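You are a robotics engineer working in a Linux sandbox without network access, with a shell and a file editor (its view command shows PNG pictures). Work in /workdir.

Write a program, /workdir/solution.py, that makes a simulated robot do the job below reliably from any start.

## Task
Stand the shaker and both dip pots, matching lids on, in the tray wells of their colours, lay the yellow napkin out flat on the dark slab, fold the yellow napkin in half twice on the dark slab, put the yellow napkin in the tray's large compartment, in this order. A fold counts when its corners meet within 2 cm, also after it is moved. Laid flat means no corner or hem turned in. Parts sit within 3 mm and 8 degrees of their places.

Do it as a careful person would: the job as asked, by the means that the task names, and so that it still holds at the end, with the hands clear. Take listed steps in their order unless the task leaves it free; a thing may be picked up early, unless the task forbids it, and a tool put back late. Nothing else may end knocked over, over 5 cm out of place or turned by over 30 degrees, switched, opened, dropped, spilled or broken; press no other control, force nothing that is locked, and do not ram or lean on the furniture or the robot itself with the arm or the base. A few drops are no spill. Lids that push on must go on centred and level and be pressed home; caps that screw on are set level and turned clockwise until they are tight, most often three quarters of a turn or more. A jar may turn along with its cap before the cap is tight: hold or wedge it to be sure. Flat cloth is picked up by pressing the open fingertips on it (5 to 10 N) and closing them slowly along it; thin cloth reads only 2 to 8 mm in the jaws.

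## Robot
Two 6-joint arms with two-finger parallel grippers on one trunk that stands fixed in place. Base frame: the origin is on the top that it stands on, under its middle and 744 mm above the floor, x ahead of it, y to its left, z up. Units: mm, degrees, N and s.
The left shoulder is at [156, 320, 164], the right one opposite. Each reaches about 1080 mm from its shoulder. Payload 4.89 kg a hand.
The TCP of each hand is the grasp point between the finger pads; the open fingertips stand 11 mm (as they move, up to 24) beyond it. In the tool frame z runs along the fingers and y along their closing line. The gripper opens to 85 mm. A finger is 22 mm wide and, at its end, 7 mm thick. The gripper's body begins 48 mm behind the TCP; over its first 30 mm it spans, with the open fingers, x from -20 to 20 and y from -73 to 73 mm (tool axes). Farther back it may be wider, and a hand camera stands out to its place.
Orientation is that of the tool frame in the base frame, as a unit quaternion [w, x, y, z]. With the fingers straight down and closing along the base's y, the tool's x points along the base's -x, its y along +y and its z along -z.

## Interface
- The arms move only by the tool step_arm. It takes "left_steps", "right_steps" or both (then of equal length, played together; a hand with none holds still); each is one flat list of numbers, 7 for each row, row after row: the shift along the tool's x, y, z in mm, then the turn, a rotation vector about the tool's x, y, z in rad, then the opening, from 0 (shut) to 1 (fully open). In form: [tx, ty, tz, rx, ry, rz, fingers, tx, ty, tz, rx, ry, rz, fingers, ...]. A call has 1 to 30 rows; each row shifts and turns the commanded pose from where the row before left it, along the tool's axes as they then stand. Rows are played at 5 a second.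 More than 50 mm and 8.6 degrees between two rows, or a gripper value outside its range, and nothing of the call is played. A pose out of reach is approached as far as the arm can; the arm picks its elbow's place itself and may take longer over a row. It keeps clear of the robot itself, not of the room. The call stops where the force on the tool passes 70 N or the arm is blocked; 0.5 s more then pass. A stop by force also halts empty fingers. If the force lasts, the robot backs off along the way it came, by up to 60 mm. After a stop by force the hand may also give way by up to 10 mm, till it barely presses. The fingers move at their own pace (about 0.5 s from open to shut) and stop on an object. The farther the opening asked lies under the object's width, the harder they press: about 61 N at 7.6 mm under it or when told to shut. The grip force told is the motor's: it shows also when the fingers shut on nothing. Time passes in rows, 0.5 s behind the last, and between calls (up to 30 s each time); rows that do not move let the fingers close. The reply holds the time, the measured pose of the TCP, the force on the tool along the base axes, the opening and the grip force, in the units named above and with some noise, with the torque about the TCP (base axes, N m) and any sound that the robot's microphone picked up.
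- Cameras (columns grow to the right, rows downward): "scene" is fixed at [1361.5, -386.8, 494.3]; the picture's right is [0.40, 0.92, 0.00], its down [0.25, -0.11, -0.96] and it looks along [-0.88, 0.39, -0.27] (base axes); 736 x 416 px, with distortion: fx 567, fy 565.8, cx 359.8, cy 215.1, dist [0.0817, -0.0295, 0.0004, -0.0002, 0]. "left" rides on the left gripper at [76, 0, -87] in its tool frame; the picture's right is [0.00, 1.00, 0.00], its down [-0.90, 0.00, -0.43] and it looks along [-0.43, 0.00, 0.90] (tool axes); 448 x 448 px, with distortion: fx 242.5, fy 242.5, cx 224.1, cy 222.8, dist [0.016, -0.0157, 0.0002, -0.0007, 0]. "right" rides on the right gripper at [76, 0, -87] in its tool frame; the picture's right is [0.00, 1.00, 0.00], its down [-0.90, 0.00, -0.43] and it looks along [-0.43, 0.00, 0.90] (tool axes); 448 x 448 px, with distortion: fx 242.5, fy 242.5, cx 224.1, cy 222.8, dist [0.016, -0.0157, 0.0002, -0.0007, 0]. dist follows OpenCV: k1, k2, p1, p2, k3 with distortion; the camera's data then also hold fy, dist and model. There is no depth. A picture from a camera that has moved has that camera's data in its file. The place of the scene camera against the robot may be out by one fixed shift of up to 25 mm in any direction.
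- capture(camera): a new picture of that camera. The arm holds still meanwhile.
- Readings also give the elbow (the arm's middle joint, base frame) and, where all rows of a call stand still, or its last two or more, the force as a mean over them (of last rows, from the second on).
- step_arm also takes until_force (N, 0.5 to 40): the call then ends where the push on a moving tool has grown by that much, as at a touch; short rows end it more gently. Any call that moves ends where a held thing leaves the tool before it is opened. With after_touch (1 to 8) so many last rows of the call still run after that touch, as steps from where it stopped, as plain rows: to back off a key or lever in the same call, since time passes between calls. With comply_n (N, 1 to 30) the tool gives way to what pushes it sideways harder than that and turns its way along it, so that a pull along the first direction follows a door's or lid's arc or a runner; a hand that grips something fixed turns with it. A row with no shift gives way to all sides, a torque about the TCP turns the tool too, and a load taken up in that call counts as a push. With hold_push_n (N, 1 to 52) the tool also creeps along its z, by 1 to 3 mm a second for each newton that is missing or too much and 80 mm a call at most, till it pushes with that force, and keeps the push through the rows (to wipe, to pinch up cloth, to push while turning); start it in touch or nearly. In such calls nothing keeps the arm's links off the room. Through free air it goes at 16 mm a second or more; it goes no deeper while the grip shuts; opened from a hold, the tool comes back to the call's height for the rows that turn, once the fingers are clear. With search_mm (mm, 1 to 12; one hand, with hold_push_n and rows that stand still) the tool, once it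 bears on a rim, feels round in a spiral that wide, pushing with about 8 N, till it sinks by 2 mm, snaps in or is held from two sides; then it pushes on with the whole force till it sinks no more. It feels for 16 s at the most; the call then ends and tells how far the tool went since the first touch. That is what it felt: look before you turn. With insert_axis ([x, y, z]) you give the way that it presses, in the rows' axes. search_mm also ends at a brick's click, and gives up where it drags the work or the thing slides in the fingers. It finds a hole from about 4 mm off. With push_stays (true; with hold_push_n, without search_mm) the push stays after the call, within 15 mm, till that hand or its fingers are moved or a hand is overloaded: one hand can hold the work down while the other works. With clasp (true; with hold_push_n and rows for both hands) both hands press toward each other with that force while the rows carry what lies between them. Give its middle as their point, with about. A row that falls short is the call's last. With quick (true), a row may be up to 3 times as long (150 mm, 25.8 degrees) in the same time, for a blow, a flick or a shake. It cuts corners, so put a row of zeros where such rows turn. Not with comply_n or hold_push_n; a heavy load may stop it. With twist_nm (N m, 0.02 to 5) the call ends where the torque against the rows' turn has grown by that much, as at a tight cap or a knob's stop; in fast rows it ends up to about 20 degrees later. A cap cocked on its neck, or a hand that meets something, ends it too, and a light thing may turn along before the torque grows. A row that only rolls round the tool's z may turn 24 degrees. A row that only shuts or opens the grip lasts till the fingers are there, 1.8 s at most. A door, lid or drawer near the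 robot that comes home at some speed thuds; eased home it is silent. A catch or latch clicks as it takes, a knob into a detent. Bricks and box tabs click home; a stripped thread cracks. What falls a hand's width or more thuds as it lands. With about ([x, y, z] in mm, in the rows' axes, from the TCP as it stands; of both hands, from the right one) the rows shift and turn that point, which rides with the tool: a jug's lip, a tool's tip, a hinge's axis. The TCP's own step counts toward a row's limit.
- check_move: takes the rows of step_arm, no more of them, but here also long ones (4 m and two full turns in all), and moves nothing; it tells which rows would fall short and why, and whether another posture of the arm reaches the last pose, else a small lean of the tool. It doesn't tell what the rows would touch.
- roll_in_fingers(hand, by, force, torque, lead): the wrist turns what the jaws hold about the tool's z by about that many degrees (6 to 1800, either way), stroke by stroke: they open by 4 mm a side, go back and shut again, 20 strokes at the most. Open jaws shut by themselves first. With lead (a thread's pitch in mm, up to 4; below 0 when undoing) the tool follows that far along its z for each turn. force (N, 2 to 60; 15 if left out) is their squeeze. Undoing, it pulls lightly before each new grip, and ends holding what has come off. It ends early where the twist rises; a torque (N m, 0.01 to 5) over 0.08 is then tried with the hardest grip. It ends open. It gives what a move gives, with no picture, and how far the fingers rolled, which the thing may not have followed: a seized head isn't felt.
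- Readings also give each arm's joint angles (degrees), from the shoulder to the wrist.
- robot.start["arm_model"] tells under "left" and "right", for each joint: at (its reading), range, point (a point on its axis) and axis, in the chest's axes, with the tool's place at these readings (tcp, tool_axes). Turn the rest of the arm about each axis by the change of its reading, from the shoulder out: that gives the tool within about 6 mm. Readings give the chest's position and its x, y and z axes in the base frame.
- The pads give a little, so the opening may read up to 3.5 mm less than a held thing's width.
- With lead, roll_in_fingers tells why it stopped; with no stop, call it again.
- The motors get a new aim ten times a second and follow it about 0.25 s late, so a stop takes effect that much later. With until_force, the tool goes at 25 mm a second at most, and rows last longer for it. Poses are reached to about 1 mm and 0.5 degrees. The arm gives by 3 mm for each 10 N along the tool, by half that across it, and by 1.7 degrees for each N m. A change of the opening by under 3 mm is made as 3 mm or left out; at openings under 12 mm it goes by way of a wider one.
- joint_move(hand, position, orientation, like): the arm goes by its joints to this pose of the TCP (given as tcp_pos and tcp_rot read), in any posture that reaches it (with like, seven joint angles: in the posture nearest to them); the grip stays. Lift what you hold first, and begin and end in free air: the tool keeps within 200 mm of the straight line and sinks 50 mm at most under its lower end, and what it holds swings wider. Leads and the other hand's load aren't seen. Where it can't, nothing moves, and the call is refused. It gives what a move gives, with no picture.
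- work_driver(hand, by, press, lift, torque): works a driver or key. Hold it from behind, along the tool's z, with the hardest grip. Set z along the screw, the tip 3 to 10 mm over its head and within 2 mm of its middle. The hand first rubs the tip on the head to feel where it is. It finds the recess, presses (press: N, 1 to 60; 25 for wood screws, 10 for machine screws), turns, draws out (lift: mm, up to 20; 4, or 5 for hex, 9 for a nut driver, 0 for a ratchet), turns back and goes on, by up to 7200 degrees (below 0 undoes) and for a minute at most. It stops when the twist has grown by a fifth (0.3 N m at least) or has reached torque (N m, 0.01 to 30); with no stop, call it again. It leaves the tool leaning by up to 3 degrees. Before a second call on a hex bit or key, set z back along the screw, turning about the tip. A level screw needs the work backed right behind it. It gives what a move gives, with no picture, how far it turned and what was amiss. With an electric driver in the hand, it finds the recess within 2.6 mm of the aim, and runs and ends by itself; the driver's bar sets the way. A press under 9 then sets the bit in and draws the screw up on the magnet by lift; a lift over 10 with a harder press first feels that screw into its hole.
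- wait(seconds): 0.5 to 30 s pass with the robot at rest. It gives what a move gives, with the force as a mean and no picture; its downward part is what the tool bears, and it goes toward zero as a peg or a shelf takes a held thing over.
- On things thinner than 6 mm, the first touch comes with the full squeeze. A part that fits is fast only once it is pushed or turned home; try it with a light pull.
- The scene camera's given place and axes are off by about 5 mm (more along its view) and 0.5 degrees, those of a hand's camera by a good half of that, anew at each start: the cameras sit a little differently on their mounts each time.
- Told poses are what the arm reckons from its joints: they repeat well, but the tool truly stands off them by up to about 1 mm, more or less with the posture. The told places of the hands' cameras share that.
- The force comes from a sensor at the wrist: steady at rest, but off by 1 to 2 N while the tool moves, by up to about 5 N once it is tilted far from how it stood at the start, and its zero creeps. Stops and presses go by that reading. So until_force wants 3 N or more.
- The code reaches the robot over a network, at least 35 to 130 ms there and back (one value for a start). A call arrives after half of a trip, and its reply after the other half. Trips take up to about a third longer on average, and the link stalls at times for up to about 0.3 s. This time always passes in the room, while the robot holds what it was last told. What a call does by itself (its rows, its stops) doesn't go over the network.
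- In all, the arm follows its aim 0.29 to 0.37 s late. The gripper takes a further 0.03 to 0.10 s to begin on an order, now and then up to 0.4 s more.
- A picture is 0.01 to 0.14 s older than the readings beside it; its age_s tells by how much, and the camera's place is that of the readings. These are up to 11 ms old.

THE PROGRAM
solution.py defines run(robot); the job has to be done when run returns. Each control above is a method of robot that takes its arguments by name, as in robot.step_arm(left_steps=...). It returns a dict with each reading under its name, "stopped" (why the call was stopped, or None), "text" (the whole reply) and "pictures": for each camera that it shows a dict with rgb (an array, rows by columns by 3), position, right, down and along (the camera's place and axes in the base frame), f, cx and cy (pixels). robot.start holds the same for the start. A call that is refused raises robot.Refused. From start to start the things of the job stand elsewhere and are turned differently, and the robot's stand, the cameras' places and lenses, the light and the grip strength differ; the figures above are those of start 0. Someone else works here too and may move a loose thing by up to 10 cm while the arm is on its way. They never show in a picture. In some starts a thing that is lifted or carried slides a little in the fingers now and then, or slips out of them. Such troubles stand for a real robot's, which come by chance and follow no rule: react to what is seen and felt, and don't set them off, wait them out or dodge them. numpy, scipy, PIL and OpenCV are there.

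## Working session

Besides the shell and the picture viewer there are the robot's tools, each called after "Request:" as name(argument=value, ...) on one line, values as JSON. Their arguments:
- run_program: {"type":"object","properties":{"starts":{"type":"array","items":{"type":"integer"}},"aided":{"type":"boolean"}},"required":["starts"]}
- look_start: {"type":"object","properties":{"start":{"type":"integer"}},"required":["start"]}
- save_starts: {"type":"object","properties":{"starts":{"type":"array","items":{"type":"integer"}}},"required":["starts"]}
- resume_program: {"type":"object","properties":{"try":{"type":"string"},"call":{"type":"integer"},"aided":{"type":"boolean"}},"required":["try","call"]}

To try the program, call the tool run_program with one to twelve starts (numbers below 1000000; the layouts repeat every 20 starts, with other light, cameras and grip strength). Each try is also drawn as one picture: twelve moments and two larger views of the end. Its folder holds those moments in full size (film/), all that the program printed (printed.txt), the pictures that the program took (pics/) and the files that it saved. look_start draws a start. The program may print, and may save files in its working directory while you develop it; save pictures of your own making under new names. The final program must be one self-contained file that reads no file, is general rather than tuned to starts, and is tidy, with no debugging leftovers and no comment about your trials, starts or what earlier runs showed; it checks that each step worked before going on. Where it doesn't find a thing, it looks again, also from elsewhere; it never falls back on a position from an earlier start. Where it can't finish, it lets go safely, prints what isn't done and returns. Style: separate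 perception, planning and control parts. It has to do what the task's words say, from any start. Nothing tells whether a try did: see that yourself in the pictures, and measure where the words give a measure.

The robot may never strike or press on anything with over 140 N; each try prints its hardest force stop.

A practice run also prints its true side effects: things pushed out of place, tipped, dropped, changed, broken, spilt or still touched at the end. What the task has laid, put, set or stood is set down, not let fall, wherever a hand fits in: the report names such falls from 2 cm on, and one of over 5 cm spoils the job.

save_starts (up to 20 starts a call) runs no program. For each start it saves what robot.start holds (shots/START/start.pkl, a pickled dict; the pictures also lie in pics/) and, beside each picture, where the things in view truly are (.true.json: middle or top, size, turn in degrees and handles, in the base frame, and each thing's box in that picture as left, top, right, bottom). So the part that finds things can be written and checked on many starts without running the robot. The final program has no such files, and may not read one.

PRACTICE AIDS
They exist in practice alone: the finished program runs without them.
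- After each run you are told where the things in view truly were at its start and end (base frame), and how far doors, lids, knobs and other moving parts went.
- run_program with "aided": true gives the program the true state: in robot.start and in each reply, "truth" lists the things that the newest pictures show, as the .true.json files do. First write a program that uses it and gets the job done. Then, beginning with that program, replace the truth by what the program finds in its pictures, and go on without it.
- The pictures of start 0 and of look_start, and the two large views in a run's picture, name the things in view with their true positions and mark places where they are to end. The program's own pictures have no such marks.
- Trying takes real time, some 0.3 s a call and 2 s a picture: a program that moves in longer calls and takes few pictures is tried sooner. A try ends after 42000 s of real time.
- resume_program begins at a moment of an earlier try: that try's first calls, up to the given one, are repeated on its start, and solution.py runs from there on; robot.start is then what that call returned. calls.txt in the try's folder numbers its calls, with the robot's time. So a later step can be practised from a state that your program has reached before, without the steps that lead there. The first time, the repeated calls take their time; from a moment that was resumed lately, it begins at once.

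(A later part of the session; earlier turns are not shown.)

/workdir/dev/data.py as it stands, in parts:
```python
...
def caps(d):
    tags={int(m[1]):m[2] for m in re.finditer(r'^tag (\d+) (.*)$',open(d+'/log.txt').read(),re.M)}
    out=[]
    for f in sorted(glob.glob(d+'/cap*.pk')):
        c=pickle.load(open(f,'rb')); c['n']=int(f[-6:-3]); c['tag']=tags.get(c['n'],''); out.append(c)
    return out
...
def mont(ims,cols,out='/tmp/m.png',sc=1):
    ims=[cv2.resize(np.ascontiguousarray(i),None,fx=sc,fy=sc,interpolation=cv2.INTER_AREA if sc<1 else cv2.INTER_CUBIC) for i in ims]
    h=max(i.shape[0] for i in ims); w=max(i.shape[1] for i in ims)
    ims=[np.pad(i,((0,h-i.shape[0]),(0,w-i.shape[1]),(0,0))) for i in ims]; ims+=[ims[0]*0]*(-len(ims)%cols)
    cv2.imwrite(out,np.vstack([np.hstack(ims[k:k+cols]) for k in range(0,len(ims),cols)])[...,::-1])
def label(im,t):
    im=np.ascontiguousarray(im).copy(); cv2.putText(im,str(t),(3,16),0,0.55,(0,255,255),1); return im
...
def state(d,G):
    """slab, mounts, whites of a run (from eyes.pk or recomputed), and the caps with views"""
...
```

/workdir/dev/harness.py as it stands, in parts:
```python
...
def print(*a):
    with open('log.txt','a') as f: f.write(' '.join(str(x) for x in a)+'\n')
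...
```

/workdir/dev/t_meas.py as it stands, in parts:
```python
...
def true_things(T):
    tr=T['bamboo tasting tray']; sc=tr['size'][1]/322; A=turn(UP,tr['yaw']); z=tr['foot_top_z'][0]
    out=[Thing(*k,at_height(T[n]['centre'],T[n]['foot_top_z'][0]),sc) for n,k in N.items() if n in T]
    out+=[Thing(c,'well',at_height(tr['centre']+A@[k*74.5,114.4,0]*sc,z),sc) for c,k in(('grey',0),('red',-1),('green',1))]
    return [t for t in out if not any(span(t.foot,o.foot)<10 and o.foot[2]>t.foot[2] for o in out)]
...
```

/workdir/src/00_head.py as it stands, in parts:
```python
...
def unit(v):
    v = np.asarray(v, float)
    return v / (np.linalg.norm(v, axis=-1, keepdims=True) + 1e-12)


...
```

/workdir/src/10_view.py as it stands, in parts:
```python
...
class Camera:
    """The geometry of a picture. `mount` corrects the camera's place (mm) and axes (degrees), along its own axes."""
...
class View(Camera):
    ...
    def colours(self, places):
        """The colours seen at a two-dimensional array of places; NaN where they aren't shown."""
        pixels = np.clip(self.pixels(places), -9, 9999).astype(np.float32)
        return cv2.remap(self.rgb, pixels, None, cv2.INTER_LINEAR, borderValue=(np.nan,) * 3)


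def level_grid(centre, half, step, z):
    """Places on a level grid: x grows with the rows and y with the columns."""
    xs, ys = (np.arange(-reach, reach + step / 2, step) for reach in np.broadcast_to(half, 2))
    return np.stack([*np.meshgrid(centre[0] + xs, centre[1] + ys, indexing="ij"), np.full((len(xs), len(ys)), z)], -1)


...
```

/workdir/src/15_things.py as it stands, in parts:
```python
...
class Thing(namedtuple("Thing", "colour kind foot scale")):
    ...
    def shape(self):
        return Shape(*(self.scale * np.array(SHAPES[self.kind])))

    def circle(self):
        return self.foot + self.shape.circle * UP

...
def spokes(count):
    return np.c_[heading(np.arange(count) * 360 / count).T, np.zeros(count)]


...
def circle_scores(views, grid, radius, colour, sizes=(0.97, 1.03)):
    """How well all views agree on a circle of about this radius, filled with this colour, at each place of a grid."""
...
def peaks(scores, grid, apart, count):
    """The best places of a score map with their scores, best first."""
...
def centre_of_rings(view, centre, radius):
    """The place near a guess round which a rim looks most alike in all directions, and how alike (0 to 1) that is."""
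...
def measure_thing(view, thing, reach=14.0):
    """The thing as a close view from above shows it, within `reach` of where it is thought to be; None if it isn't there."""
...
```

Request:
run_program(starts=[300,301,302,303,304,306,308,310,314,316,318,319], aided=true)

```text
start 300: the program ran to its end; ended at 445 s after 218 calls; force stops 0; side effects: none; picture: runs/021_start300/film.png
truly, at the start (base frame, mm): bamboo tasting tray middle [371.0, 497.0, 5.0], turned -59.0 degrees; salsa pot middle [-82.0, -144.0, 16.0], turned 50.0 degrees; salsa pot lid middle [80.0, -99.0, 8.0], turned -134.0 degrees; guacamole pot middle [105.0, -299.0, 16.0], turned -128.0 degrees; guacamole pot lid middle [194.0, -242.0, 8.0], turned -53.0 degrees; pepper shaker middle [-87.0, 60.0, 24.0], turned -142.0 degrees; yellow napkin middle [242.0, 128.0, 1.0], its own corners [[304.0, 209.0, -3.0], [441.0, 174.0, -4.0], [328.0, 133.0, -2.0], [105.0, 13.0, -3.0]], 43% lying open; dark slab top [222.0, 125.0, -4.0], turned -122.0 degrees; tray's large compartment top [335.0, 476.0, 1.0], turned -59.0 degrees
truly, at the end (base frame, mm): bamboo tasting tray middle [372.0, 498.0, 5.0], turned -59.0 degrees; salsa pot middle [429.0, 618.0, 21.0], turned 80.0 degrees; salsa pot lid middle [428.0, 618.0, 47.0], turned -64.0 degrees; guacamole pot middle [505.0, 491.0, 21.0], turned 80.0 degrees; guacamole pot lid middle [504.0, 490.0, 47.0], turned -63.0 degrees; pepper shaker middle [468.0, 556.0, 30.0], turned 8.0 degrees; yellow napkin middle [242.0, 128.0, 1.0], its own corners [[304.0, 209.0, -3.0], [441.0, 174.0, -4.0], [328.0, 133.0, -2.0], [105.0, 13.0, -3.0]], 43% lying open; dark slab top [222.0, 125.0, -4.0], turned -122.0 degrees;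 tray's large compartment top [335.0, 477.0, 1.0], turned -59.0 degrees

start 301: the program ran to its end; ended at 240 s after 142 calls; force stops 0; side effects: none; picture: runs/021_start301/film.png
truly, at the start (base frame, mm): bamboo tasting tray middle [312.0, 471.0, 7.0], turned -170.0 degrees; salsa pot middle [359.0, -258.0, 18.0], turned -30.0 degrees; salsa pot lid middle [431.0, -149.0, 10.0], turned -138.0 degrees; guacamole pot middle [449.0, -336.0, 18.0], turned 132.0 degrees; guacamole pot lid middle [229.0, -128.0, 10.0], turned 9.0 degrees; pepper shaker middle [188.0, -247.0, 27.0], turned 53.0 degrees; yellow napkin middle [213.0, 129.0, 2.0], its own corners [[220.0, 231.0, -2.0], [353.0, 276.0, -3.0], [281.0, 181.0, 0.0], [160.0, -44.0, -3.0]], 43% lying open; dark slab top [284.0, 98.0, -3.0], turned -92.0 degrees; tray's large compartment top [304.0, 514.0, 3.0], turned -170.0 degrees
truly, at the end (base frame, mm): bamboo tasting tray middle [312.0, 471.0, 7.0], turned -170.0 degrees; salsa pot middle [407.0, 371.0, 24.0], turned -61.0 degrees; salsa pot lid middle [407.0, 371.0, 51.0], turned -119.0 degrees; guacamole pot middle [257.0, 344.0, 24.0], turned 99.0 degrees; guacamole pot lid middle [257.0, 345.0, 51.0], turned -91.0 degrees; pepper shaker middle [331.0, 356.0, 32.0], turned -167.0 degrees; yellow napkin middle [213.0, 129.0, 2.0], its own corners [[220.0, 231.0, -2.0], [353.0, 276.0, -3.0], [281.0, 181.0, 0.0], [160.0, -44.0, -3.0]], 43% lying open; dark slab top [284.0, 98.0, -3.0], turned -92.0 degrees; tray's large compartment top [304.0, 514.0, 3.0], turned -170.0 degrees

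start 302: the program ran to its end; ended at 436 s after 255 calls; force stops 0; side effects: none; picture: runs/021_start302/film.png
truly, at the start (base frame, mm): bamboo tasting tray middle [295.0, 448.0, 7.0], turned 180.0 degrees; salsa pot middle [378.0, -238.0, 18.0], turned -100.0 degrees; salsa pot lid middle [160.0, -249.0, 11.0], turned -72.0 degrees; guacamole pot middle [115.0, -133.0, 18.0], turned -111.0 degrees; guacamole pot lid middle [216.0, -370.0, 11.0], turned 45.0 degrees; pepper shaker middle [18.0, -190.0, 26.0], turned 72.0 degrees; yellow napkin middle [248.0, 85.0, 4.0], its own corners [[270.0, 184.0, -1.0], [409.0, 209.0, -1.0], [324.0, 126.0, 1.0], [172.0, -79.0, -1.0]], 43% lying open; dark slab top [269.0, 64.0, -2.0], turned -101.0 degrees; tray's large compartment top [296.0, 490.0, 4.0], turned 180.0 degrees
truly, at the end (base frame, mm): bamboo tasting tray middle [296.0, 445.0, 7.0], turned 179.0 degrees; salsa pot middle [367.0, 335.0, 23.0], turned 69.0 degrees; salsa pot lid middle [367.0, 336.0, 49.0], turned 57.0 degrees; guacamole pot middle [221.0, 336.0, 23.0], turned -63.0 degrees; guacamole pot lid middle [221.0, 337.0, 49.0], turned 15.0 degrees; pepper shaker middle [296.0, 335.0, 32.0], turned 31.0 degrees; yellow napkin middle [248.0, 85.0, 4.0], its own corners [[270.0, 184.0, -1.0], [409.0, 209.0, -1.0], [324.0, 126.0, 1.0], [172.0, -79.0, -1.0]], 43% lying open; dark slab top [269.0, 64.0, -2.0], turned -101.0 degrees; tray's large compartment top [296.0, 487.0, 4.0], turned 179.0 degrees

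start 303: the program ran to its end; ended at 233 s after 134 calls; force stops 0; side effects: none; picture: runs/021_start303/film.png
truly, at the start (base frame, mm): bamboo tasting tray middle [333.0, 427.0, 7.0], turned 81.0 degrees; salsa pot middle [157.0, -190.0, 18.0], turned -175.0 degrees; salsa pot lid middle [303.0, -175.0, 10.0], turned 78.0 degrees; guacamole pot middle [440.0, -232.0, 18.0], turned -1.0 degrees; guacamole pot lid middle [411.0, -432.0, 10.0], turned 34.0 degrees; pepper shaker middle [313.0, -323.0, 28.0], turned 124.0 degrees; yellow napkin middle [249.0, 75.0, 1.0], its own corners [[246.0, 177.0, -3.0], [375.0, 235.0, -4.0], [313.0, 133.0, -1.0], [217.0, -102.0, -3.0]], 44% lying open; dark slab top [300.0, 54.0, -4.0], turned -93.0 degrees; tray's large compartment top [380.0, 419.0, 2.0], turned 81.0 degrees
truly, at the end (base frame, mm): bamboo tasting tray middle [335.0, 427.0, 7.0], turned 80.0 degrees; salsa pot middle [199.0, 366.0, 25.0], turned 145.0 degrees; salsa pot lid middle [200.0, 366.0, 54.0], turned 48.0 degrees; guacamole pot middle [225.0, 529.0, 25.0], turned -21.0 degrees; guacamole pot lid middle [226.0, 528.0, 54.0], turned -146.0 degrees; pepper shaker middle [212.0, 447.0, 34.0], turned 73.0 degrees; yellow napkin middle [249.0, 75.0, 1.0], its own corners [[246.0, 177.0, -3.0], [375.0, 235.0, -4.0], [313.0, 133.0, -1.0], [217.0, -102.0, -3.0]], 44% lying open; dark slab top [300.0, 54.0, -4.0], turned -93.0 degrees; tray's large compartment top [381.0, 419.0, 2.0], turned 80.0 degrees

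start 304: the program ran to its end; ended at 231 s after 131 calls; force stops 0; side effects: none; picture: runs/021_start304/film.png
truly, at the start (base frame, mm): bamboo tasting tray middle [379.0, 457.0, 5.0], turned 152.0 degrees; salsa pot middle [67.0, -159.0, 17.0], turned -101.0 degrees; salsa pot lid middle [173.0, -348.0, 9.0], turned -137.0 degrees; guacamole pot middle [434.0, -200.0, 17.0], turned -57.0 degrees; guacamole pot lid middle [344.0, -374.0, 9.0], turned 150.0 degrees; pepper shaker middle [221.0, -188.0, 26.0], turned -128.0 degrees; yellow napkin middle [263.0, 79.0, 1.0], its own corners [[279.0, 180.0, -4.0], [415.0, 213.0, -4.0], [336.0, 127.0, -2.0], [199.0, -89.0, -4.0]], 43% lying open; dark slab top [307.0, 65.0, -5.0], turned -96.0 degrees; tray's large compartment top [400.0, 498.0, 1.0], turned 152.0 degrees
truly, at the end (base frame, mm): bamboo tasting tray middle [379.0, 457.0, 5.0], turned 152.0 degrees; salsa pot middle [394.0, 311.0, 23.0], turned -80.0 degrees; salsa pot lid middle [394.0, 310.0, 51.0], turned 152.0 degrees; guacamole pot middle [253.0, 385.0, 23.0], turned -67.0 degrees; guacamole pot lid middle [254.0, 384.0, 51.0], turned 100.0 degrees; pepper shaker middle [323.0, 348.0, 32.0], turned 122.0 degrees; yellow napkin middle [263.0, 79.0, 1.0], its own corners [[279.0, 180.0, -4.0], [415.0, 213.0, -4.0], [336.0, 127.0, -2.0], [199.0, -89.0, -4.0]], 43% lying open; dark slab top [307.0, 65.0, -5.0], turned -96.0 degrees; tray's large compartment top [400.0, 498.0, 1.0], turned 152.0 degrees

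start 306: the program ran to its end; ended at 273 s after 149 calls; force stops 0; side effects: none; picture: runs/021_start306/film.png
truly, at the start (base frame, mm): bamboo tasting tray middle [334.0, 441.0, -1.0], turned 90.0 degrees; salsa pot middle [436.0, -158.0, 10.0], turned 157.0 degrees; salsa pot lid middle [182.0, -325.0, 3.0], turned -112.0 degrees; guacamole pot middle [258.0, -238.0, 10.0], turned -60.0 degrees; guacamole pot lid middle [206.0, -137.0, 3.0], turned 31.0 degrees; pepper shaker middle [453.0, -391.0, 18.0], turned 62.0 degrees; yellow napkin middle [376.0, 109.0, -4.0], its own corners [[390.0, 211.0, -9.0], [526.0, 248.0, -9.0], [449.0, 157.0, -7.0], [314.0, -60.0, -8.0]], 43% lying open; dark slab top [340.0, 89.0, -10.0], turned -96.0 degrees; tray's large compartment top [375.0, 441.0, -4.0], turned 90.0 degrees
truly, at the end (base frame, mm): bamboo tasting tray middle [334.0, 441.0, -1.0], turned 90.0 degrees; salsa pot middle [225.0, 369.0, 15.0], turned 77.0 degrees; salsa pot lid middle [226.0, 370.0, 41.0], turned 168.0 degrees; guacamole pot middle [225.0, 512.0, 15.0], turned -50.0 degrees; guacamole pot lid middle [225.0, 512.0, 41.0], turned 21.0 degrees; pepper shaker middle [226.0, 440.0, 24.0], turned -28.0 degrees; yellow napkin middle [376.0, 109.0, -4.0], its own corners [[390.0, 211.0, -9.0], [526.0, 248.0, -9.0], [449.0, 157.0, -7.0], [314.0, -60.0, -8.0]], 43% lying open; dark slab top [340.0, 89.0, -10.0], turned -96.0 degrees; tray's large compartment top [375.0, 441.0, -4.0], turned 90.0 degrees; wooden rolling pin middle [-17.0, -718.0, 171.0], turned -88.0 degrees; fork middle [-70.0, -999.0, 162.0], turned 172.0 degrees

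start 308: the program ran to its end; ended at 377 s after 222 calls; force stops 0; side effects: none; picture: runs/021_start308/film.png
truly, at the start (base frame, mm): bamboo tasting tray middle [325.0, 463.0, 6.0], turned 74.0 degrees; salsa pot middle [343.0, -161.0, 17.0], turned 150.0 degrees; salsa pot lid middle [449.0, -137.0, 9.0], turned -31.0 degrees; guacamole pot middle [418.0, -297.0, 17.0], turned -87.0 degrees; guacamole pot lid middle [231.0, -295.0, 9.0], turned 124.0 degrees; pepper shaker middle [242.0, -121.0, 26.0], turned -90.0 degrees; yellow napkin middle [215.0, 146.0, 1.0], its own corners [[201.0, 247.0, -3.0], [324.0, 317.0, -4.0], [272.0, 211.0, -2.0], [199.0, -32.0, -3.0]], 43% lying open; dark slab top [298.0, 112.0, -4.0], turned -92.0 degrees; tray's large compartment top [368.0, 451.0, 2.0], turned 74.0 degrees
truly, at the end (base frame, mm): bamboo tasting tray middle [325.0, 463.0, 6.0], turned 74.0 degrees; salsa pot middle [191.0, 420.0, 23.0], turned 161.0 degrees; salsa pot lid middle [192.0, 418.0, 50.0], turned -31.0 degrees; guacamole pot middle [233.0, 569.0, 23.0], turned -108.0 degrees; guacamole pot lid middle [233.0, 567.0, 50.0], turned 124.0 degrees; pepper shaker middle [212.0, 493.0, 32.0], turned -161.0 degrees; yellow napkin middle [215.0, 146.0, 1.0], its own corners [[201.0, 247.0, -3.0], [324.0, 317.0, -4.0], [272.0, 211.0, -2.0], [199.0, -32.0, -3.0]], 43% lying open; dark slab top [298.0, 112.0, -4.0], turned -92.0 degrees; tray's large compartment top [368.0, 451.0, 2.0], turned 74.0 degrees
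solution.py:1102: RuntimeWarning: invalid value encountered in arccos
  print("put", thing.key, hand, round(np.degrees(np.arccos(-put_rot[2, 2]))), round(proud, 1), round(off, 1))  # DEBUG
EXC ^^^^^^^^^
  File "solution.py", line 1102, in carry
    print("put", thing.key, hand, round(np.degrees(np.arccos(-put_rot[2, 2]))), round(proud, 1), round(off, 1))  # DEBUG
                                  ~~~~~^^^^^^^^^^^^^^^^^^^^^^^^^^^^^^^^^^^^^^^
ValueError: cannot convert float NaN to integer

start 310: the program ran to its end; ended at 248 s after 134 calls; force stops 0; side effects: none; picture: runs/021_start310/film.png
truly, at the start (base frame, mm): bamboo tasting tray middle [306.0, 363.0, 6.0], turned -110.0 degrees; salsa pot middle [396.0, -259.0, 17.0], turned 119.0 degrees; salsa pot lid middle [184.0, -294.0, 10.0], turned 80.0 degrees; guacamole pot middle [274.0, -501.0, 17.0], turned -17.0 degrees; guacamole pot lid middle [94.0, -301.0, 10.0], turned 21.0 degrees; pepper shaker middle [197.0, -217.0, 25.0], turned -144.0 degrees; yellow napkin middle [241.0, 12.0, 2.0], its own corners [[254.0, 113.0, -2.0], [391.0, 150.0, -3.0], [313.0, 59.0, 0.0], [179.0, -157.0, -2.0]], 43% lying open; dark slab top [268.0, 3.0, -3.0], turned -99.0 degrees; tray's large compartment top [266.0, 377.0, 3.0], turned -110.0 degrees
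truly, at the end (base frame, mm): bamboo tasting tray middle [306.0, 360.0, 6.0], turned -111.0 degrees; salsa pot middle [435.0, 387.0, 23.0], turned -102.0 degrees; salsa pot lid middle [434.0, 388.0, 49.0], turned -159.0 degrees; guacamole pot middle [383.0, 250.0, 23.0], turned -57.0 degrees; guacamole pot lid middle [382.0, 249.0, 49.0], turned -139.0 degrees; pepper shaker middle [410.0, 320.0, 31.0], turned -35.0 degrees; yellow napkin middle [241.0, 12.0, 2.0], its own corners [[254.0, 113.0, -2.0], [391.0, 150.0, -3.0], [313.0, 59.0, 0.0], [179.0, -157.0, -2.0]], 43% lying open; dark slab top [268.0, 3.0, -3.0], turned -99.0 degrees; tray's large compartment top [266.0, 375.0, 3.0], turned -111.0 degrees; wooden rolling pin middle [-122.0, -788.0, 175.0], turned -91.0 degrees

start 314: the program ran to its end; ended at 398 s after 239 calls; force stops 0; side effects: none; picture: runs/021_start314/film.png
truly, at the start (base frame, mm): bamboo tasting tray middle [341.0, 461.0, 9.0], turned -35.0 degrees; salsa pot middle [297.0, -421.0, 19.0], turned -149.0 degrees; salsa pot lid middle [479.0, -225.0, 12.0], turned 147.0 degrees; guacamole pot middle [411.0, -441.0, 19.0], turned 160.0 degrees; guacamole pot lid middle [418.0, -335.0, 12.0], turned -110.0 degrees; pepper shaker middle [95.0, -279.0, 27.0], turned -41.0 degrees; yellow napkin middle [295.0, 32.0, 5.0], its own corners [[286.0, 133.0, 1.0], [412.0, 199.0, 0.0], [356.0, 94.0, 2.0], [270.0, -146.0, 1.0]], 44% lying open; dark slab top [331.0, 31.0, -1.0], turned -96.0 degrees; tray's large compartment top [316.0, 428.0, 5.0], turned -35.0 degrees
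truly, at the end (base frame, mm): bamboo tasting tray middle [340.0, 460.0, 9.0], turned -36.0 degrees; salsa pot middle [346.0, 591.0, 25.0], turned 131.0 degrees; salsa pot lid middle [346.0, 590.0, 50.0], turned 46.0 degrees; guacamole pot middle [463.0, 507.0, 25.0], turned -21.0 degrees; guacamole pot lid middle [418.0, -335.0, 12.0], turned -110.0 degrees; pepper shaker middle [403.0, 548.0, 33.0], turned 159.0 degrees; yellow napkin middle [295.0, 32.0, 5.0], its own corners [[286.0, 133.0, 1.0], [412.0, 199.0, 0.0], [356.0, 94.0, 2.0], [270.0, -146.0, 1.0]], 44% lying open; dark slab top [331.0, 31.0, -1.0], turned -96.0 degrees; tray's large compartment top [316.0, 427.0, 5.0], turned -36.0 degrees

start 316: the program ran to its end; ended at 274 s after 145 calls; force stops 0; side effects: none; picture: runs/021_start316/film.png
truly, at the start (base frame, mm): bamboo tasting tray middle [216.0, 193.0, 7.0], turned -89.0 degrees; salsa pot middle [224.0, -494.0, 19.0], turned 10.0 degrees; salsa pot lid middle [-4.0, -259.0, 11.0], turned 55.0 degrees; guacamole pot middle [274.0, -637.0, 19.0], turned -171.0 degrees; guacamole pot lid middle [379.0, -445.0, 11.0], turned -37.0 degrees; pepper shaker middle [208.0, -389.0, 28.0], turned -48.0 degrees; yellow napkin middle [255.0, -134.0, 2.0], its own corners [[266.0, -33.0, -2.0], [401.0, 8.0, -3.0], [326.0, -85.0, -1.0], [198.0, -305.0, -2.0]], 43% lying open; dark slab top [261.0, -138.0, -3.0], turned -93.0 degrees; tray's large compartment top [169.0, 193.0, 3.0], turned -89.0 degrees; wooden rolling pin middle [-54.0, -961.0, 177.0], turned -85.0 degrees
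truly, at the end (base frame, mm): bamboo tasting tray middle [216.0, 193.0, 7.0], turned -89.0 degrees; salsa pot middle [338.0, 276.0, 25.0], turned -71.0 degrees; salsa pot lid middle [339.0, 275.0, 54.0], turned -175.0 degrees; guacamole pot middle [340.0, 114.0, 25.0], turned 179.0 degrees; guacamole pot lid middle [339.0, 113.0, 54.0], turned -7.0 degrees; pepper shaker middle [341.0, 194.0, 34.0], turned -108.0 degrees; yellow napkin middle [255.0, -134.0, 2.0], its own corners [[266.0, -33.0, -2.0], [401.0, 8.0, -3.0], [326.0, -85.0, -1.0], [198.0, -305.0, -2.0]], 43% lying open; dark slab top [261.0, -138.0, -3.0], turned -93.0 degrees; tray's large compartment top [170.0, 192.0, 3.0], turned -89.0 degrees

start 318: the program ran to its end; ended at 499 s after 261 calls; force stops 0; side effects: none; picture: runs/021_start318/film.png
truly, at the start (base frame, mm): bamboo tasting tray middle [356.0, 391.0, 1.0], turned 94.0 degrees; salsa pot middle [229.0, -448.0, 11.0], turned 121.0 degrees; salsa pot lid middle [183.0, -323.0, 4.0], turned 97.0 degrees; guacamole pot middle [460.0, -287.0, 11.0], turned 51.0 degrees; guacamole pot lid middle [235.0, -241.0, 4.0], turned 2.0 degrees; pepper shaker middle [342.0, -363.0, 20.0], turned -177.0 degrees; yellow napkin middle [294.0, 39.0, -4.0], its own corners [[299.0, 141.0, -8.0], [431.0, 189.0, -9.0], [362.0, 92.0, -7.0], [245.0, -135.0, -8.0]], 43% lying open; dark slab top [318.0, 12.0, -9.0], turned -93.0 degrees; tray's large compartment top [400.0, 395.0, -3.0], turned 94.0 degrees
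truly, at the end (base frame, mm): bamboo tasting tray middle [357.0, 391.0, 1.0], turned 95.0 degrees; salsa pot middle [247.0, 307.0, 17.0], turned 20.0 degrees; salsa pot lid middle [247.0, 308.0, 45.0], turned 27.0 degrees; guacamole pot middle [236.0, 457.0, 17.0], turned 31.0 degrees; guacamole pot lid middle [235.0, -241.0, 4.0], turned 2.0 degrees; pepper shaker middle [241.0, 381.0, 26.0], turned 63.0 degrees; yellow napkin middle [294.0, 39.0, -4.0], its own corners [[299.0, 141.0, -8.0], [431.0, 189.0, -9.0], [362.0, 92.0, -7.0], [245.0, -135.0, -8.0]], 43% lying open; dark slab top [318.0, 12.0, -9.0], turned -93.0 degrees; tray's large compartment top [401.0, 395.0, -3.0], turned 95.0 degrees

start 319: the program ran to its end; ended at 107 s after 60 calls; force stops 0; side effects: none; picture: runs/021_start319/film.png
truly, at the start (base frame, mm): bamboo tasting tray middle [315.0, 385.0, 0.0], turned 7.0 degrees; salsa pot middle [20.0, -229.0, 10.0], turned -87.0 degrees; salsa pot lid middle [188.0, -298.0, 3.0], turned -177.0 degrees; guacamole pot middle [429.0, -447.0, 10.0], turned -31.0 degrees; guacamole pot lid middle [265.0, -375.0, 3.0], turned 15.0 degrees; pepper shaker middle [335.0, -255.0, 19.0], turned 108.0 degrees; yellow napkin middle [292.0, 9.0, -4.0], its own corners [[291.0, 112.0, -8.0], [421.0, 166.0, -9.0], [357.0, 67.0, -7.0], [250.0, -173.0, -8.0]], 43% lying open; dark slab top [306.0, -3.0, -10.0], turned -96.0 degrees; tray's large compartment top [321.0, 343.0, -4.0], turned 7.0 degrees
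truly, at the end (base frame, mm): bamboo tasting tray middle [315.0, 385.0, 0.0], turned 7.0 degrees; salsa pot middle [20.0, -229.0, 10.0], turned -87.0 degrees; salsa pot lid middle [188.0, -298.0, 3.0], turned -177.0 degrees; guacamole pot middle [429.0, -447.0, 10.0], turned -31.0 degrees; guacamole pot lid middle [265.0, -375.0, 3.0], turned 15.0 degrees; pepper shaker middle [301.0, 494.0, 25.0], turned -81.0 degrees; yellow napkin middle [292.0, 9.0, -4.0], its own corners [[291.0, 112.0, -8.0], [421.0, 166.0, -9.0], [357.0, 67.0, -7.0], [250.0, -173.0, -8.0]], 43% lying open; dark slab top [306.0, -3.0, -10.0], turned -96.0 degrees; tray's large compartment top [321.0, 343.0, -4.0], turned 7.0 degrees
solution.py:1102: RuntimeWarning: invalid value encountered in arccos
  print("put", thing.key, hand, round(np.degrees(np.arccos(-put_rot[2, 2]))), round(proud, 1), round(off, 1))  # DEBUG
EXC ^^^^^^^^^
  File "solution.py", line 1102, in carry
    print("put", thing.key, hand, round(np.degrees(np.arccos(-put_rot[2, 2]))), round(proud, 1), round(off, 1))  # DEBUG
                                  ~~~~~^^^^^^^^^^^^^^^^^^^^^^^^^^^^^^^^^^^^^^^
ValueError: cannot convert float NaN to integer
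```

```bash
cd /workdir && cat > dev/log.sh <<'P'
#!/bin/bash
cd /workdir; for d in runs/$1_*; do echo -n "${d#*start}: "; grep -vE "^  #|^    |^  File|^Traceback|^   check|^real|^left over \[\]" $d/log.txt | sed -E 's/[][(),{}]//g; s/'"'"'//g; s/ +/ /g; s/\. / /g; s/grey shaker/S/; s/red pot/Rp/g; s/green pot/Gp/g; s/red lid/Rl/g; s/green lid/Gl/g; s/put //; s/nudge/n/; s/left/L/; s/right/R/' | tr '\n' '|' | cut -c1-${2:-900}; echo; done
P
chmod +x dev/log.sh; dev/log.sh 021
```

```text
300: S: the grey shaker isnt where it should be|S: the grey shaker isnt where it should be|S L 30 0.8 2.3|Rp L 15 1.0 1.5|Gp L 45 1.4 0.6|Rl: the fingers didnt get round it|Rl L 30 -1.1 0.9|Gl L 0 -1.7 1.2|RIGID 0.7/z5/t0 1.2/z5/t0 2.2/z5/t0 1.0/z39/t0 1.4/z39/t0|

301: S R 15 -0.1 2.0|Rp L 0 0.1 0.8|Gp R 0 0.5 0.7|Rl L 0 -2.0 1.2|Gl R 0 -0.8 1.6|RIGID 1.5/z6/t0 1.6/z6/t0 0.8/z6/t0 1.0/z40/t0 1.0/z40/t0|PRESS time: 232.8|L_tcp_pos: 408.1 369.2 87.9|L_tcp_rot: 408.1 369.2 87.9 -2.9 -2 19.1 False|PRESS time: 235.1|L_tcp_pos: 408.6 369.3 87.7|L_tcp_rot: 408.6 369.3 87.7 -6.4 -1 35 False|PRESS time: 237.3|L_tcp_pos: 409.1 369.4 87.4|L_tcp_rot: 409.1 369.4 87.4 -10 -1.7 51.6 False|RIGID 1.5/z6/t0 1.1/z6/t0 0.8/z6/t0 0.0/z40/t0 1.0/z40/t0|

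302: S L 0 0.2 1.7|Rp L 0 -0.0 0.2|Gp: a move stopped: stopped in row 5 R hand: the held thing L the tool; the commanded pose is now the measured one|Gp R 0 0.8 1.2|n 0.8 0.5 2.4 -2 -2 0.|n -0.3 -0.8 2.5 -3 -4 0.|n -1 -1.5 2.4 0 1 0.|n -1.2 -0.6 2.5 -1 -2 0.|n -2 -1.5 2.3 -5 -1 0.|n -2.8 -1.6 2.5 1 -3 0.|n -2.4 -3.2 2.4 -4 -2 0.|Rl L 0 2.5 5.1|Rl L 0 0.6 0.9|Gl: the fingers didnt get round it|Gl: the tray isnt to be seen|Gl R 45 -1.0 3.1|RIGID 3.0/z6/t0 1.2/z6/t0 0.3/z6/t0 1.0/z39/t0 1.4/z39/t0|PRESS time: 428.4|L_tcp_pos: 368.3 334.8 85.4|L_tcp_rot: 368.3 334.8 85.4 -2.1 -0.2 19.4 False|PRESS time: 430.6|L_tcp_pos: 368.8 335.0 85.3|L_tcp_rot: 368.8 335 85.3 -3.4 -0.6 35.5 False|PRESS time: 432.9|L_tcp_pos: 369.5 335.2 85.3|L_tcp_rot: 369.5 335.2 85.3 -4.3 -0.5 51.6 False|RIGID 2.0/z6/t0 2.0/z6/t0 1.1/z6/t0 1.0/z39/t0 1.0/z39/t0|

303: n -0.4 -0.2 6.6 -1 -2 0.|S L 45 0.7 2.0|Rp R 45 0.7 0.8|Gp L 15 0.5 0.2|Rl R 45 -1.6 1.4|Gl L 15 -1.0 1.0|RIGID 1.7/z6/t0 2.8/z6/t0 1.0/z6/t0 1.0/z44/t0 1.4/z44/t0|

304: S R 0 1.2 2.2|Rp L 0 0.3 1.6|Gp R 0 -0.3 1.2|Rl L 45 -1.8 0.4|Gl R 0 -1.4 1.0|RIGID 2.0/z6/t0 2.7/z6/t0 2.1/z6/t0 1.0/z43/t0 1.4/z43/t0|

306: S R 15 0.4 3.4|Rp R 0 0.4 1.0|Gp L 30 0.1 1.6|Rl R 45 -1.0 2.4|Gl L 15 -1.8 0.4|RIGID 1.5/z6/t0 1.0/z6/t0 0.1/z6/t0 1.4/z38/t0 0.0/z38/t0|

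308: S: the fingers didnt get round it|S: the grey shaker isnt where it should be|S: the grey shaker isnt where it should be|S L 30 -0.6 1.1|n -0.3 0.5 4 -6 19 0.|Rp R 45 -1.0 0.6|Gp L 15 0.0 0.3|Rl R 45 -2.0 1.4|ValueError: cannot convert float NaN to integer||

310: S L 0 1.3 1.2|Rp L 0 0.6 1.3|n -0.5 0.1 5.2 -22 -18 0.|Gp R 15 0.3 3.5|Rl R 30 -0.8 2.1|Gl L 45 -0.5 0.9|RIGID 0.2/z6/t0 1.1/z6/t0 2.7/z6/t0 1.4/z39/t0 1.4/z39/t0|

314: S R 45 -0.7 1.8|Rp L 30 -0.0 0.6|Gp L 15 0.6 0.4|Rl: the Rl isnt where it should be|Rl: the tray isnt to be seen|Rl: the tray isnt to be seen|Rl: the tray isnt to be seen|Rl: the tray isnt to be seen|Gl: the tray isnt to be seen|Gl: the tray isnt to be seen|Gl: the tray isnt to be seen|Gl: the tray isnt to be seen|Gl: the tray isnt to be seen|L over Rl Gl|RIGID 1.4/z6/t0 0.9/z6/t0 1.1/z6/t0 1.0/z39/t0 843.2/z0/t0|

316: S: a move stopped: fell short|S R 45 1.2 1.6|Rp R 30 0.2 1.7|Gp R 0 0.7 1.0|Rl L 15 -1.4 1.8|Gl R 0 -1.0 0.8|RIGID 2.1/z6/t0 0.6/z6/t0 1.1/z6/t0 1.4/z43/t0 1.4/z43/t0|

318: n 1 0.1 4.4 -97 -7 0.|S R 0 0.2 2.6|Rp L 15 -0.8 0.4|Gp R 15 -0.3 1.0|Rl: the Rl isnt where it should be|Rl: the tray isnt to be seen|Rl: the tray isnt to be seen|Rl: the tray isnt to be seen|Rl: the tray isnt to be seen|Gl: the tray isnt to be seen|Gl: the tray isnt to be seen|Gl: the tray isnt to be seen|Gl: the tray isnt to be seen|Gl: the tray isnt to be seen|L over Rl Gl|RIGID 0.6/z6/t0 1.7/z6/t0 1.4/z6/t0 1.0/z40/t0 698.0/z0/t0|

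319: ValueError: cannot convert float NaN to integer||
```

```bash
cd /workdir && cat > dev/t_meas2.py <<'P'
from t_meas import *
ims=[]
for d in sys.argv[1:]:
    s,C,view=state(d,G); T={}; o=[]; log=open(d+'/log.txt').read()
    for c in C:
        T.update(c['truth'])
        if 'bamboo tasting tray' not in T or c['n']<21: continue
        h=c['cam']; R=Rotation.from_quat(np.roll(c['read'][h+'_tcp_rot'],-1)).as_matrix(); cam=Camera(c['pic']); sight=R@unit([max(R[2,0]/R[2,2],-.22),0,1])
        t=min(true_things(T),key=lambda t:np.linalg.norm(np.cross(t.foot-cam.origin,sight)))
        if np.linalg.norm(np.cross(t.foot-cam.origin,sight))>30 or abs(R[2,0]/R[2,2]+.306)<.01 or np.linalg.norm(t.foot-cam.origin)>420: continue
        v=view(c); grid=level_grid(t.foot,59,1.2,t.circle()[2]); near=np.linalg.norm(grid-t.circle(),axis=-1)<14
        (c0,score),=peaks(circle_scores([v],grid,t.shape.radius,t.colour,[1.0])*near,grid,1,1); r=t.shape.radius; ce,like=centre_of_rings(v,c0,r)
        inner,rim=np.nan_to_num(v.colours(ce+r*np.array([0.7,0.93])[:,None,None]*spokes(36)).max(-1),nan=1.0)+1
        u=unit(R[:2,0]); e=(ce-t.circle())[:2]; o.append('%s%s%.1f,%.1f'%(h[0],t.kind[0].upper(),e@u,e@R[:2,1]))
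        bad=re.search(r'cap%03d \w+\n(  #.* (step|wait) .*\n)*.*isn.t where'%c['n'],log)
        if bad or not measure_thing(v,t) or np.hypot(*e)>2.8:
            o[-1]+='(%s %d sc%.2f li%.2f ho%.2f)'%('BAD' if bad else '',c['n'],score,like,np.median(inner/rim)); im=np.nan_to_num(v.colours(level_grid(t.foot,40,0.4,t.circle()[2]))); ims.append(label((np.clip(im/255,0,1)**.8*255).astype(np.uint8),d[-3:]+' %d'%c['n']))
    print(d[-3:],'dz%.1f'%(s.centre[2]-T['dark slab']['top'][2]),*o)
mont(ims,8)
P
python3 dev/t_meas2.py runs/021_*; grep -h -B5 "didn't get" runs/021_*/log.txt | cut -c1-120 | grep -v -- "^--"; grep -h -B4 "fell short" runs/021_*/log.txt | cut -c1-150; grep -h -B4 -A1 "left the tool" runs/021_*/log.txt | cut -c1-120 | head -7;  grep -c "   check" runs/021_*/log.txt | tr '\n' ' ' | sed 's/runs.021_start//g; s/.log.txt//g'
```

```text
300 dz0.0 lS-3.1,1.5(BAD 21 sc0.58 li0.21 ho1.08) lS-0.8,0.9(BAD 34 sc0.59 li0.20 ho0.95) lS-3.3,1.5( 46 sc0.60 li0.25 ho1.07) lW-1.6,0.4 lS-1.1,-0.7 lP0.8,-0.4 lW1.0,-0.0 lP0.4,-0.8 lP0.0,1.6 lW-2.8,-0.8( 53 sc0.56 li0.79 ho0.59) lP0.2,-1.4 lL0.1,0.6 lL-0.5,0.5 lP0.2,-0.8 lL0.4,-0.5 lL-1.3,-0.1 lP1.5,0.5 lL0.8,0.1
301 dz0.3 rS0.1,1.4 rW-0.4,-0.8 rS-0.0,-0.3 lP0.3,0.3 lW-0.9,0.8 lP0.3,-0.5 rP-0.0,-0.6 rW0.1,0.8 rP0.3,-0.0 lL0.1,0.2 lP0.2,-0.7 lL-0.7,0.5 rL-0.5,3.0( 33 sc0.64 li0.30 ho1.01) rP-0.6,0.1 rL-0.0,0.2 lL-0.6,0.2 lL0.1,0.8
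302 dz0.6 lS0.8,-0.2 lW-0.1,-0.2 lS0.1,-1.1 lP0.7,0.5 lW-0.2,0.4 lP0.3,-0.3 rP0.1,-0.4 rP-0.2,0.4 rW-0.2,0.6 rP-0.3,-0.5 lL0.9,0.8 lP-0.2,-0.2 lL-0.7,0.3 lL-0.4,0.1 lP-0.9,0.3 lL0.0,0.0 lL-1.4,1.2 rL-1.4,1.1 rP-0.9,0.8 rL1.6,-0.0 lL0.5,0.2 lL-0.0,0.0
303 dz0.6 lS0.9,0.8 lW-2.5,0.4 lS0.7,-1.7 rP-1.0,0.2 rW-3.6,-1.5( 25 sc0.64 li0.69 ho0.75) rP-0.6,0.5 lP-0.0,0.0 lW1.3,-0.1 lP0.5,-0.7 rL-1.4,2.0 rP-0.4,-0.1 rL1.7,0.6 lL0.2,-0.1 lP-0.8,-1.0 lL-0.4,0.1
304 dz-0.5 rS1.0,0.3 rW-1.9,-0.1 rS-1.4,-2.0 lP0.6,-0.3 lW-1.7,-0.4 lP-0.3,-1.6 rP0.2,-0.8 rW-1.8,-0.4 rP-1.1,-1.0 lL-0.8,0.9 lP-0.1,-1.7 lL0.4,-1.1 rL0.8,1.6 rP-1.0,-1.2 rL-0.3,-1.0
306 dz0.7 rS0.8,0.7 rS0.3,0.3 rW-0.6,-0.2 rS-2.3,-2.5( 24 sc0.56 li0.49 ho1.00) rP-0.0,0.0 rW-1.0,-0.2 rP-0.3,1.4 lP-0.6,-0.0 lW-1.2,0.5 lP0.4,0.0 rL-2.2,1.0 rP-1.0,0.6 rL2.5,-0.8 lL-0.3,0.5 lP0.3,-0.3 lL0.4,-0.1
308 dz-0.4 lS-0.3,0.5 lS0.2,0.6(BAD 33 sc0.58 li0.25 ho0.94) lS-0.1,0.8(BAD 45 sc0.59 li0.26 ho0.94) lS0.3,1.0 lW-1.2,-1.5 lS-0.2,-1.2 rP-1.8,-0.9 rW-4.0,-2.1( 61 sc0.65 li0.75 ho0.79) rP-2.5,-0.7 lP0.7,1.1 lW0.3,-0.8 lP0.4,-0.5 rL-1.5,-0.7 rP-2.0,-0.8 rL0.2,-0.5 lL1.2,0.2 lP-1.2,-0.7 lL-0.4,-0.1
310 dz-0.2 lS-1.6,0.4 lW-2.4,-1.4 lS-2.6,-2.0( 23 sc0.69 li0.70 ho0.99) lP-0.1,-0.2 lW-1.6,-1.0 lP-0.5,-0.8 rP0.5,-1.0 rW-0.8,-2.1 rP-0.9,-0.8 rL0.1,-0.4 rP-1.4,-0.2 rL1.1,-0.9 lL0.1,-0.3 lP-1.7,-0.5 lL1.4,-0.2
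314 dz0.7 rS2.0,0.9 rW-2.1,0.2 rS1.3,2.9( 23 sc0.55 li0.55 ho0.97) lP-0.5,-0.3 lW0.3,-0.0 lP-1.1,0.4 lP0.3,0.3 lW-0.9,1.1 lP-0.7,0.1 lL0.1,-1.0 lP-0.9,0.5 lL-2.6,0.6(BAD 32 sc0.63 li0.24 ho1.00)
316 dz-0.6 rS0.3,-0.6 rW-1.2,-0.7 rS-0.0,-1.6 rP-1.3,0.8 rW-0.1,-0.3 rP-0.3,-1.1 rP-1.3,0.5 rW-0.9,-1.4 rP-0.5,-1.2 lL0.1,-0.6 lP-0.5,-0.7 lL-0.5,-0.3 rL-0.2,-0.0 rP-0.5,-1.5 rL-0.8,-0.7
318 dz-0.0 rS0.2,0.6 rW-0.1,-0.4 rS-0.4,-1.2 lP0.6,1.0 lW0.3,-0.0 lP-1.2,-0.2 rP0.3,0.8 rW1.1,1.9 rP0.4,0.2 lL-1.0,0.6 lP-1.0,-0.2 lL-2.4,-0.4(BAD 32 sc0.59 li0.20 ho0.99)
319 dz0.5 lS-0.3,0.5 lW-0.9,-1.1 lS-0.5,-1.2
  #159 t322.9 step L [83.0, -100.8, 62.5] F[-0.4, -0.9, 0.1] w38.4 g0  
  #160 t324.8 step L [83.3, -99.9, 37.3] F[-0.6, -1.1, -0.3] w38.4 g0  
  #161 t326.4 step L [83.3, -99.8, 37.3] F[-0.6, -1.0, -0.1] w5.3 g0  
  #162 t327.7 step L [83.3, -99.8, 37.2] F[-0.4, -0.9, 0.0] w39.1 g0  
  #163 t329.4 step L [134.4, -130.8, 162.6] F[-0.7, -0.8, -0.7] w39.1 g0  
red lid: the fingers didn't get round it
  #189 t326.4 step L [218.0, -361.9, 66.0] F[-0.3, -0.8, 0.0] w38.3 g0  
  #190 t328.3 step L [219.3, -362.0, 40.3] F[-0.2, -0.8, -0.5] w38.0 g0  
  #191 t329.6 step L [219.2, -362.0, 40.3] F[-0.2, -1.0, -0.4] w4.3 g0  
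  #192 t330.8 step L [219.2, -362.0, 40.3] F[-0.1, -0.7, -0.7] w38.3 g0  
  #193 t332.7 step L [269.4, -272.6, 158.3] F[-0.3, -1.5, -0.8] w38.3 g0  
green lid: the fingers didn't get round it
  #48 t76.7 step L [245.5, -115.6, 94.2] F[-0.6, 0.0, 1.0] w60.3 g0  
  #49 t78.6 step L [245.9, -115.9, 67.2] F[-0.8, -0.2, 0.6] w60.3 g0  
  #50 t80.2 step L [245.9, -115.9, 67.2] F[-0.8, 0.0, 0.8] w26.4 g0  
  #51 t81.7 step L [245.8, -115.9, 67.2] F[-0.7, 0.2, 0.6] w60.0 g0  
  #52 t83.7 step L [315.4, -33.5, 170.5] F[-0.9, -0.7, 0.7] w60.3 g0  
grey shaker: the fingers didn't get round it
  #28 t61.1 step L [26.7, -419.7, 391.3] F[0.9, -1.0, -0.1] w85.2 g0  
  #29 cap012 left
  #30 t62.2 step L [37.6, -414.9, 394.4] F[0.5, -1.1, -0.2] w85.2 g0  
  #31 t63.3 wait L [37.4, -414.8, 394.7] F[0.4, -0.6, -0.2] w85.2 g0 R [193.1, -984.8, 498.2] F[0.1, 0.1, 0.1] w85.2 g0  
grey shaker: a move stopped: fell short
  #81 t144.8 step R [114.6, -133.1, 63.8] F[0.6, -0.6, 0.6] w77.1 g0  
  #82 t146.7 step R [114.1, -132.8, 36.9] F[0.6, -1.2, 0.7] w77.1 g0  
  #83 t148.1 step R [114.1, -132.7, 37.2] F[0.2, -0.7, 1.7] w52.5 g77  
  #84 t149.4 step R [115.2, -133.9, 63.0] F[0.2, 0.0, -0.7] w52.5 g78  
  #85 t150.8 step R [161.7, -117.0, 161.4] F[0.1, -1.0, -0.8] w43.2 g0 stopped in row 5 (right hand): the held thing lef
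green pot: a move stopped: stopped in row 5 (right hand): the held thing left the tool; the commanded pose is now the me
  #86 t152.0 step L [425.1, 288.3, 191.1] F[-0.6, 0.5, -0.5] w85.3 g0 R [161.6, -116.8, 161.1] F[0.0, -0.9, -0.7] w63.2 
300:0 301:0 302:0 303:0 304:0 306:1 308:0 310:0 314:0 316:0 318:0 319:0 
```

View /tmp/m.png

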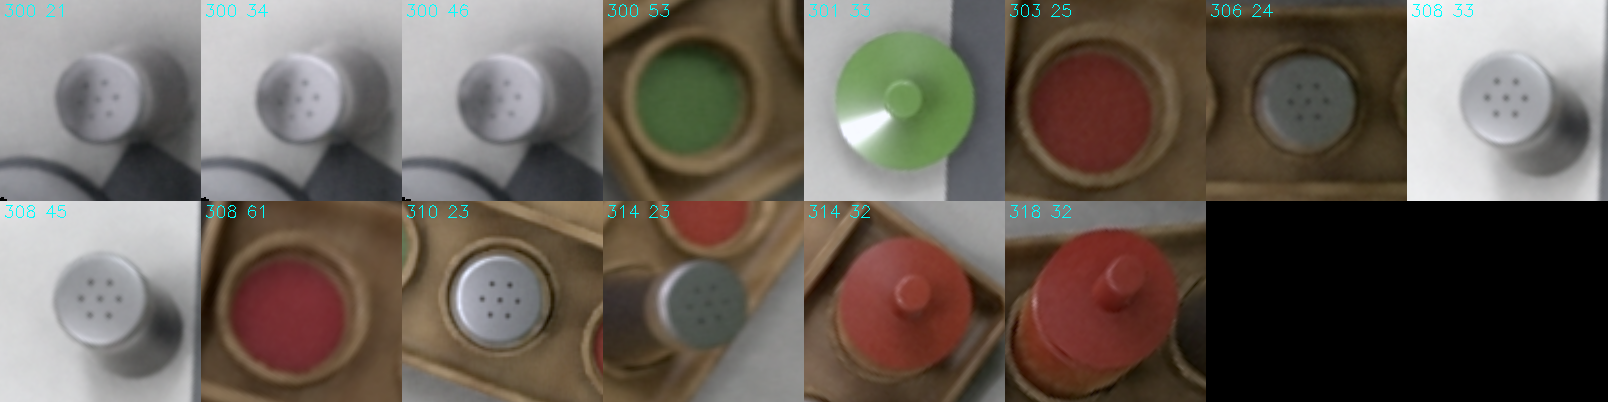

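```bash
cd /workdir && python3 - <<'P'
import sys; sys.path.insert(0,'dev')
from data import *
for d in sorted(glob.glob('runs/021_*')):
    last={}; o=[]
    for c in caps(d):
        for n,t in c['truth'].items():
            if 'centre' in t and n in last and 6<np.hypot(*np.subtract(t['centre'],last[n]['centre'])[:2]) and t['centre'][2]<40 and last[n]['centre'][2]<40 and np.hypot(*np.subtract(t['centre'],last[n]['centre'])[:2])<200: o.append((c['n'],n,last[n]['centre'],t['centre'],t.get('tilt')))
            last[n]=t
    if o: print(d[-3:],*o)
P
```

```text
300 (56, 'salsa pot lid', [80.0, -99.0, 8.0], [11.0, -87.0, 8.0], 0)
302 (28, 'guacamole pot', [115.0, -133.0, 18.0], [123.0, -145.0, 18.0], 0) (47, 'guacamole pot lid', [216.0, -370.0, 11.0], [217.0, -438.0, 11.0], 0)
308 (22, 'pepper shaker', [242.0, -121.0, 26.0], [187.0, -124.0, 26.0], 0)
```

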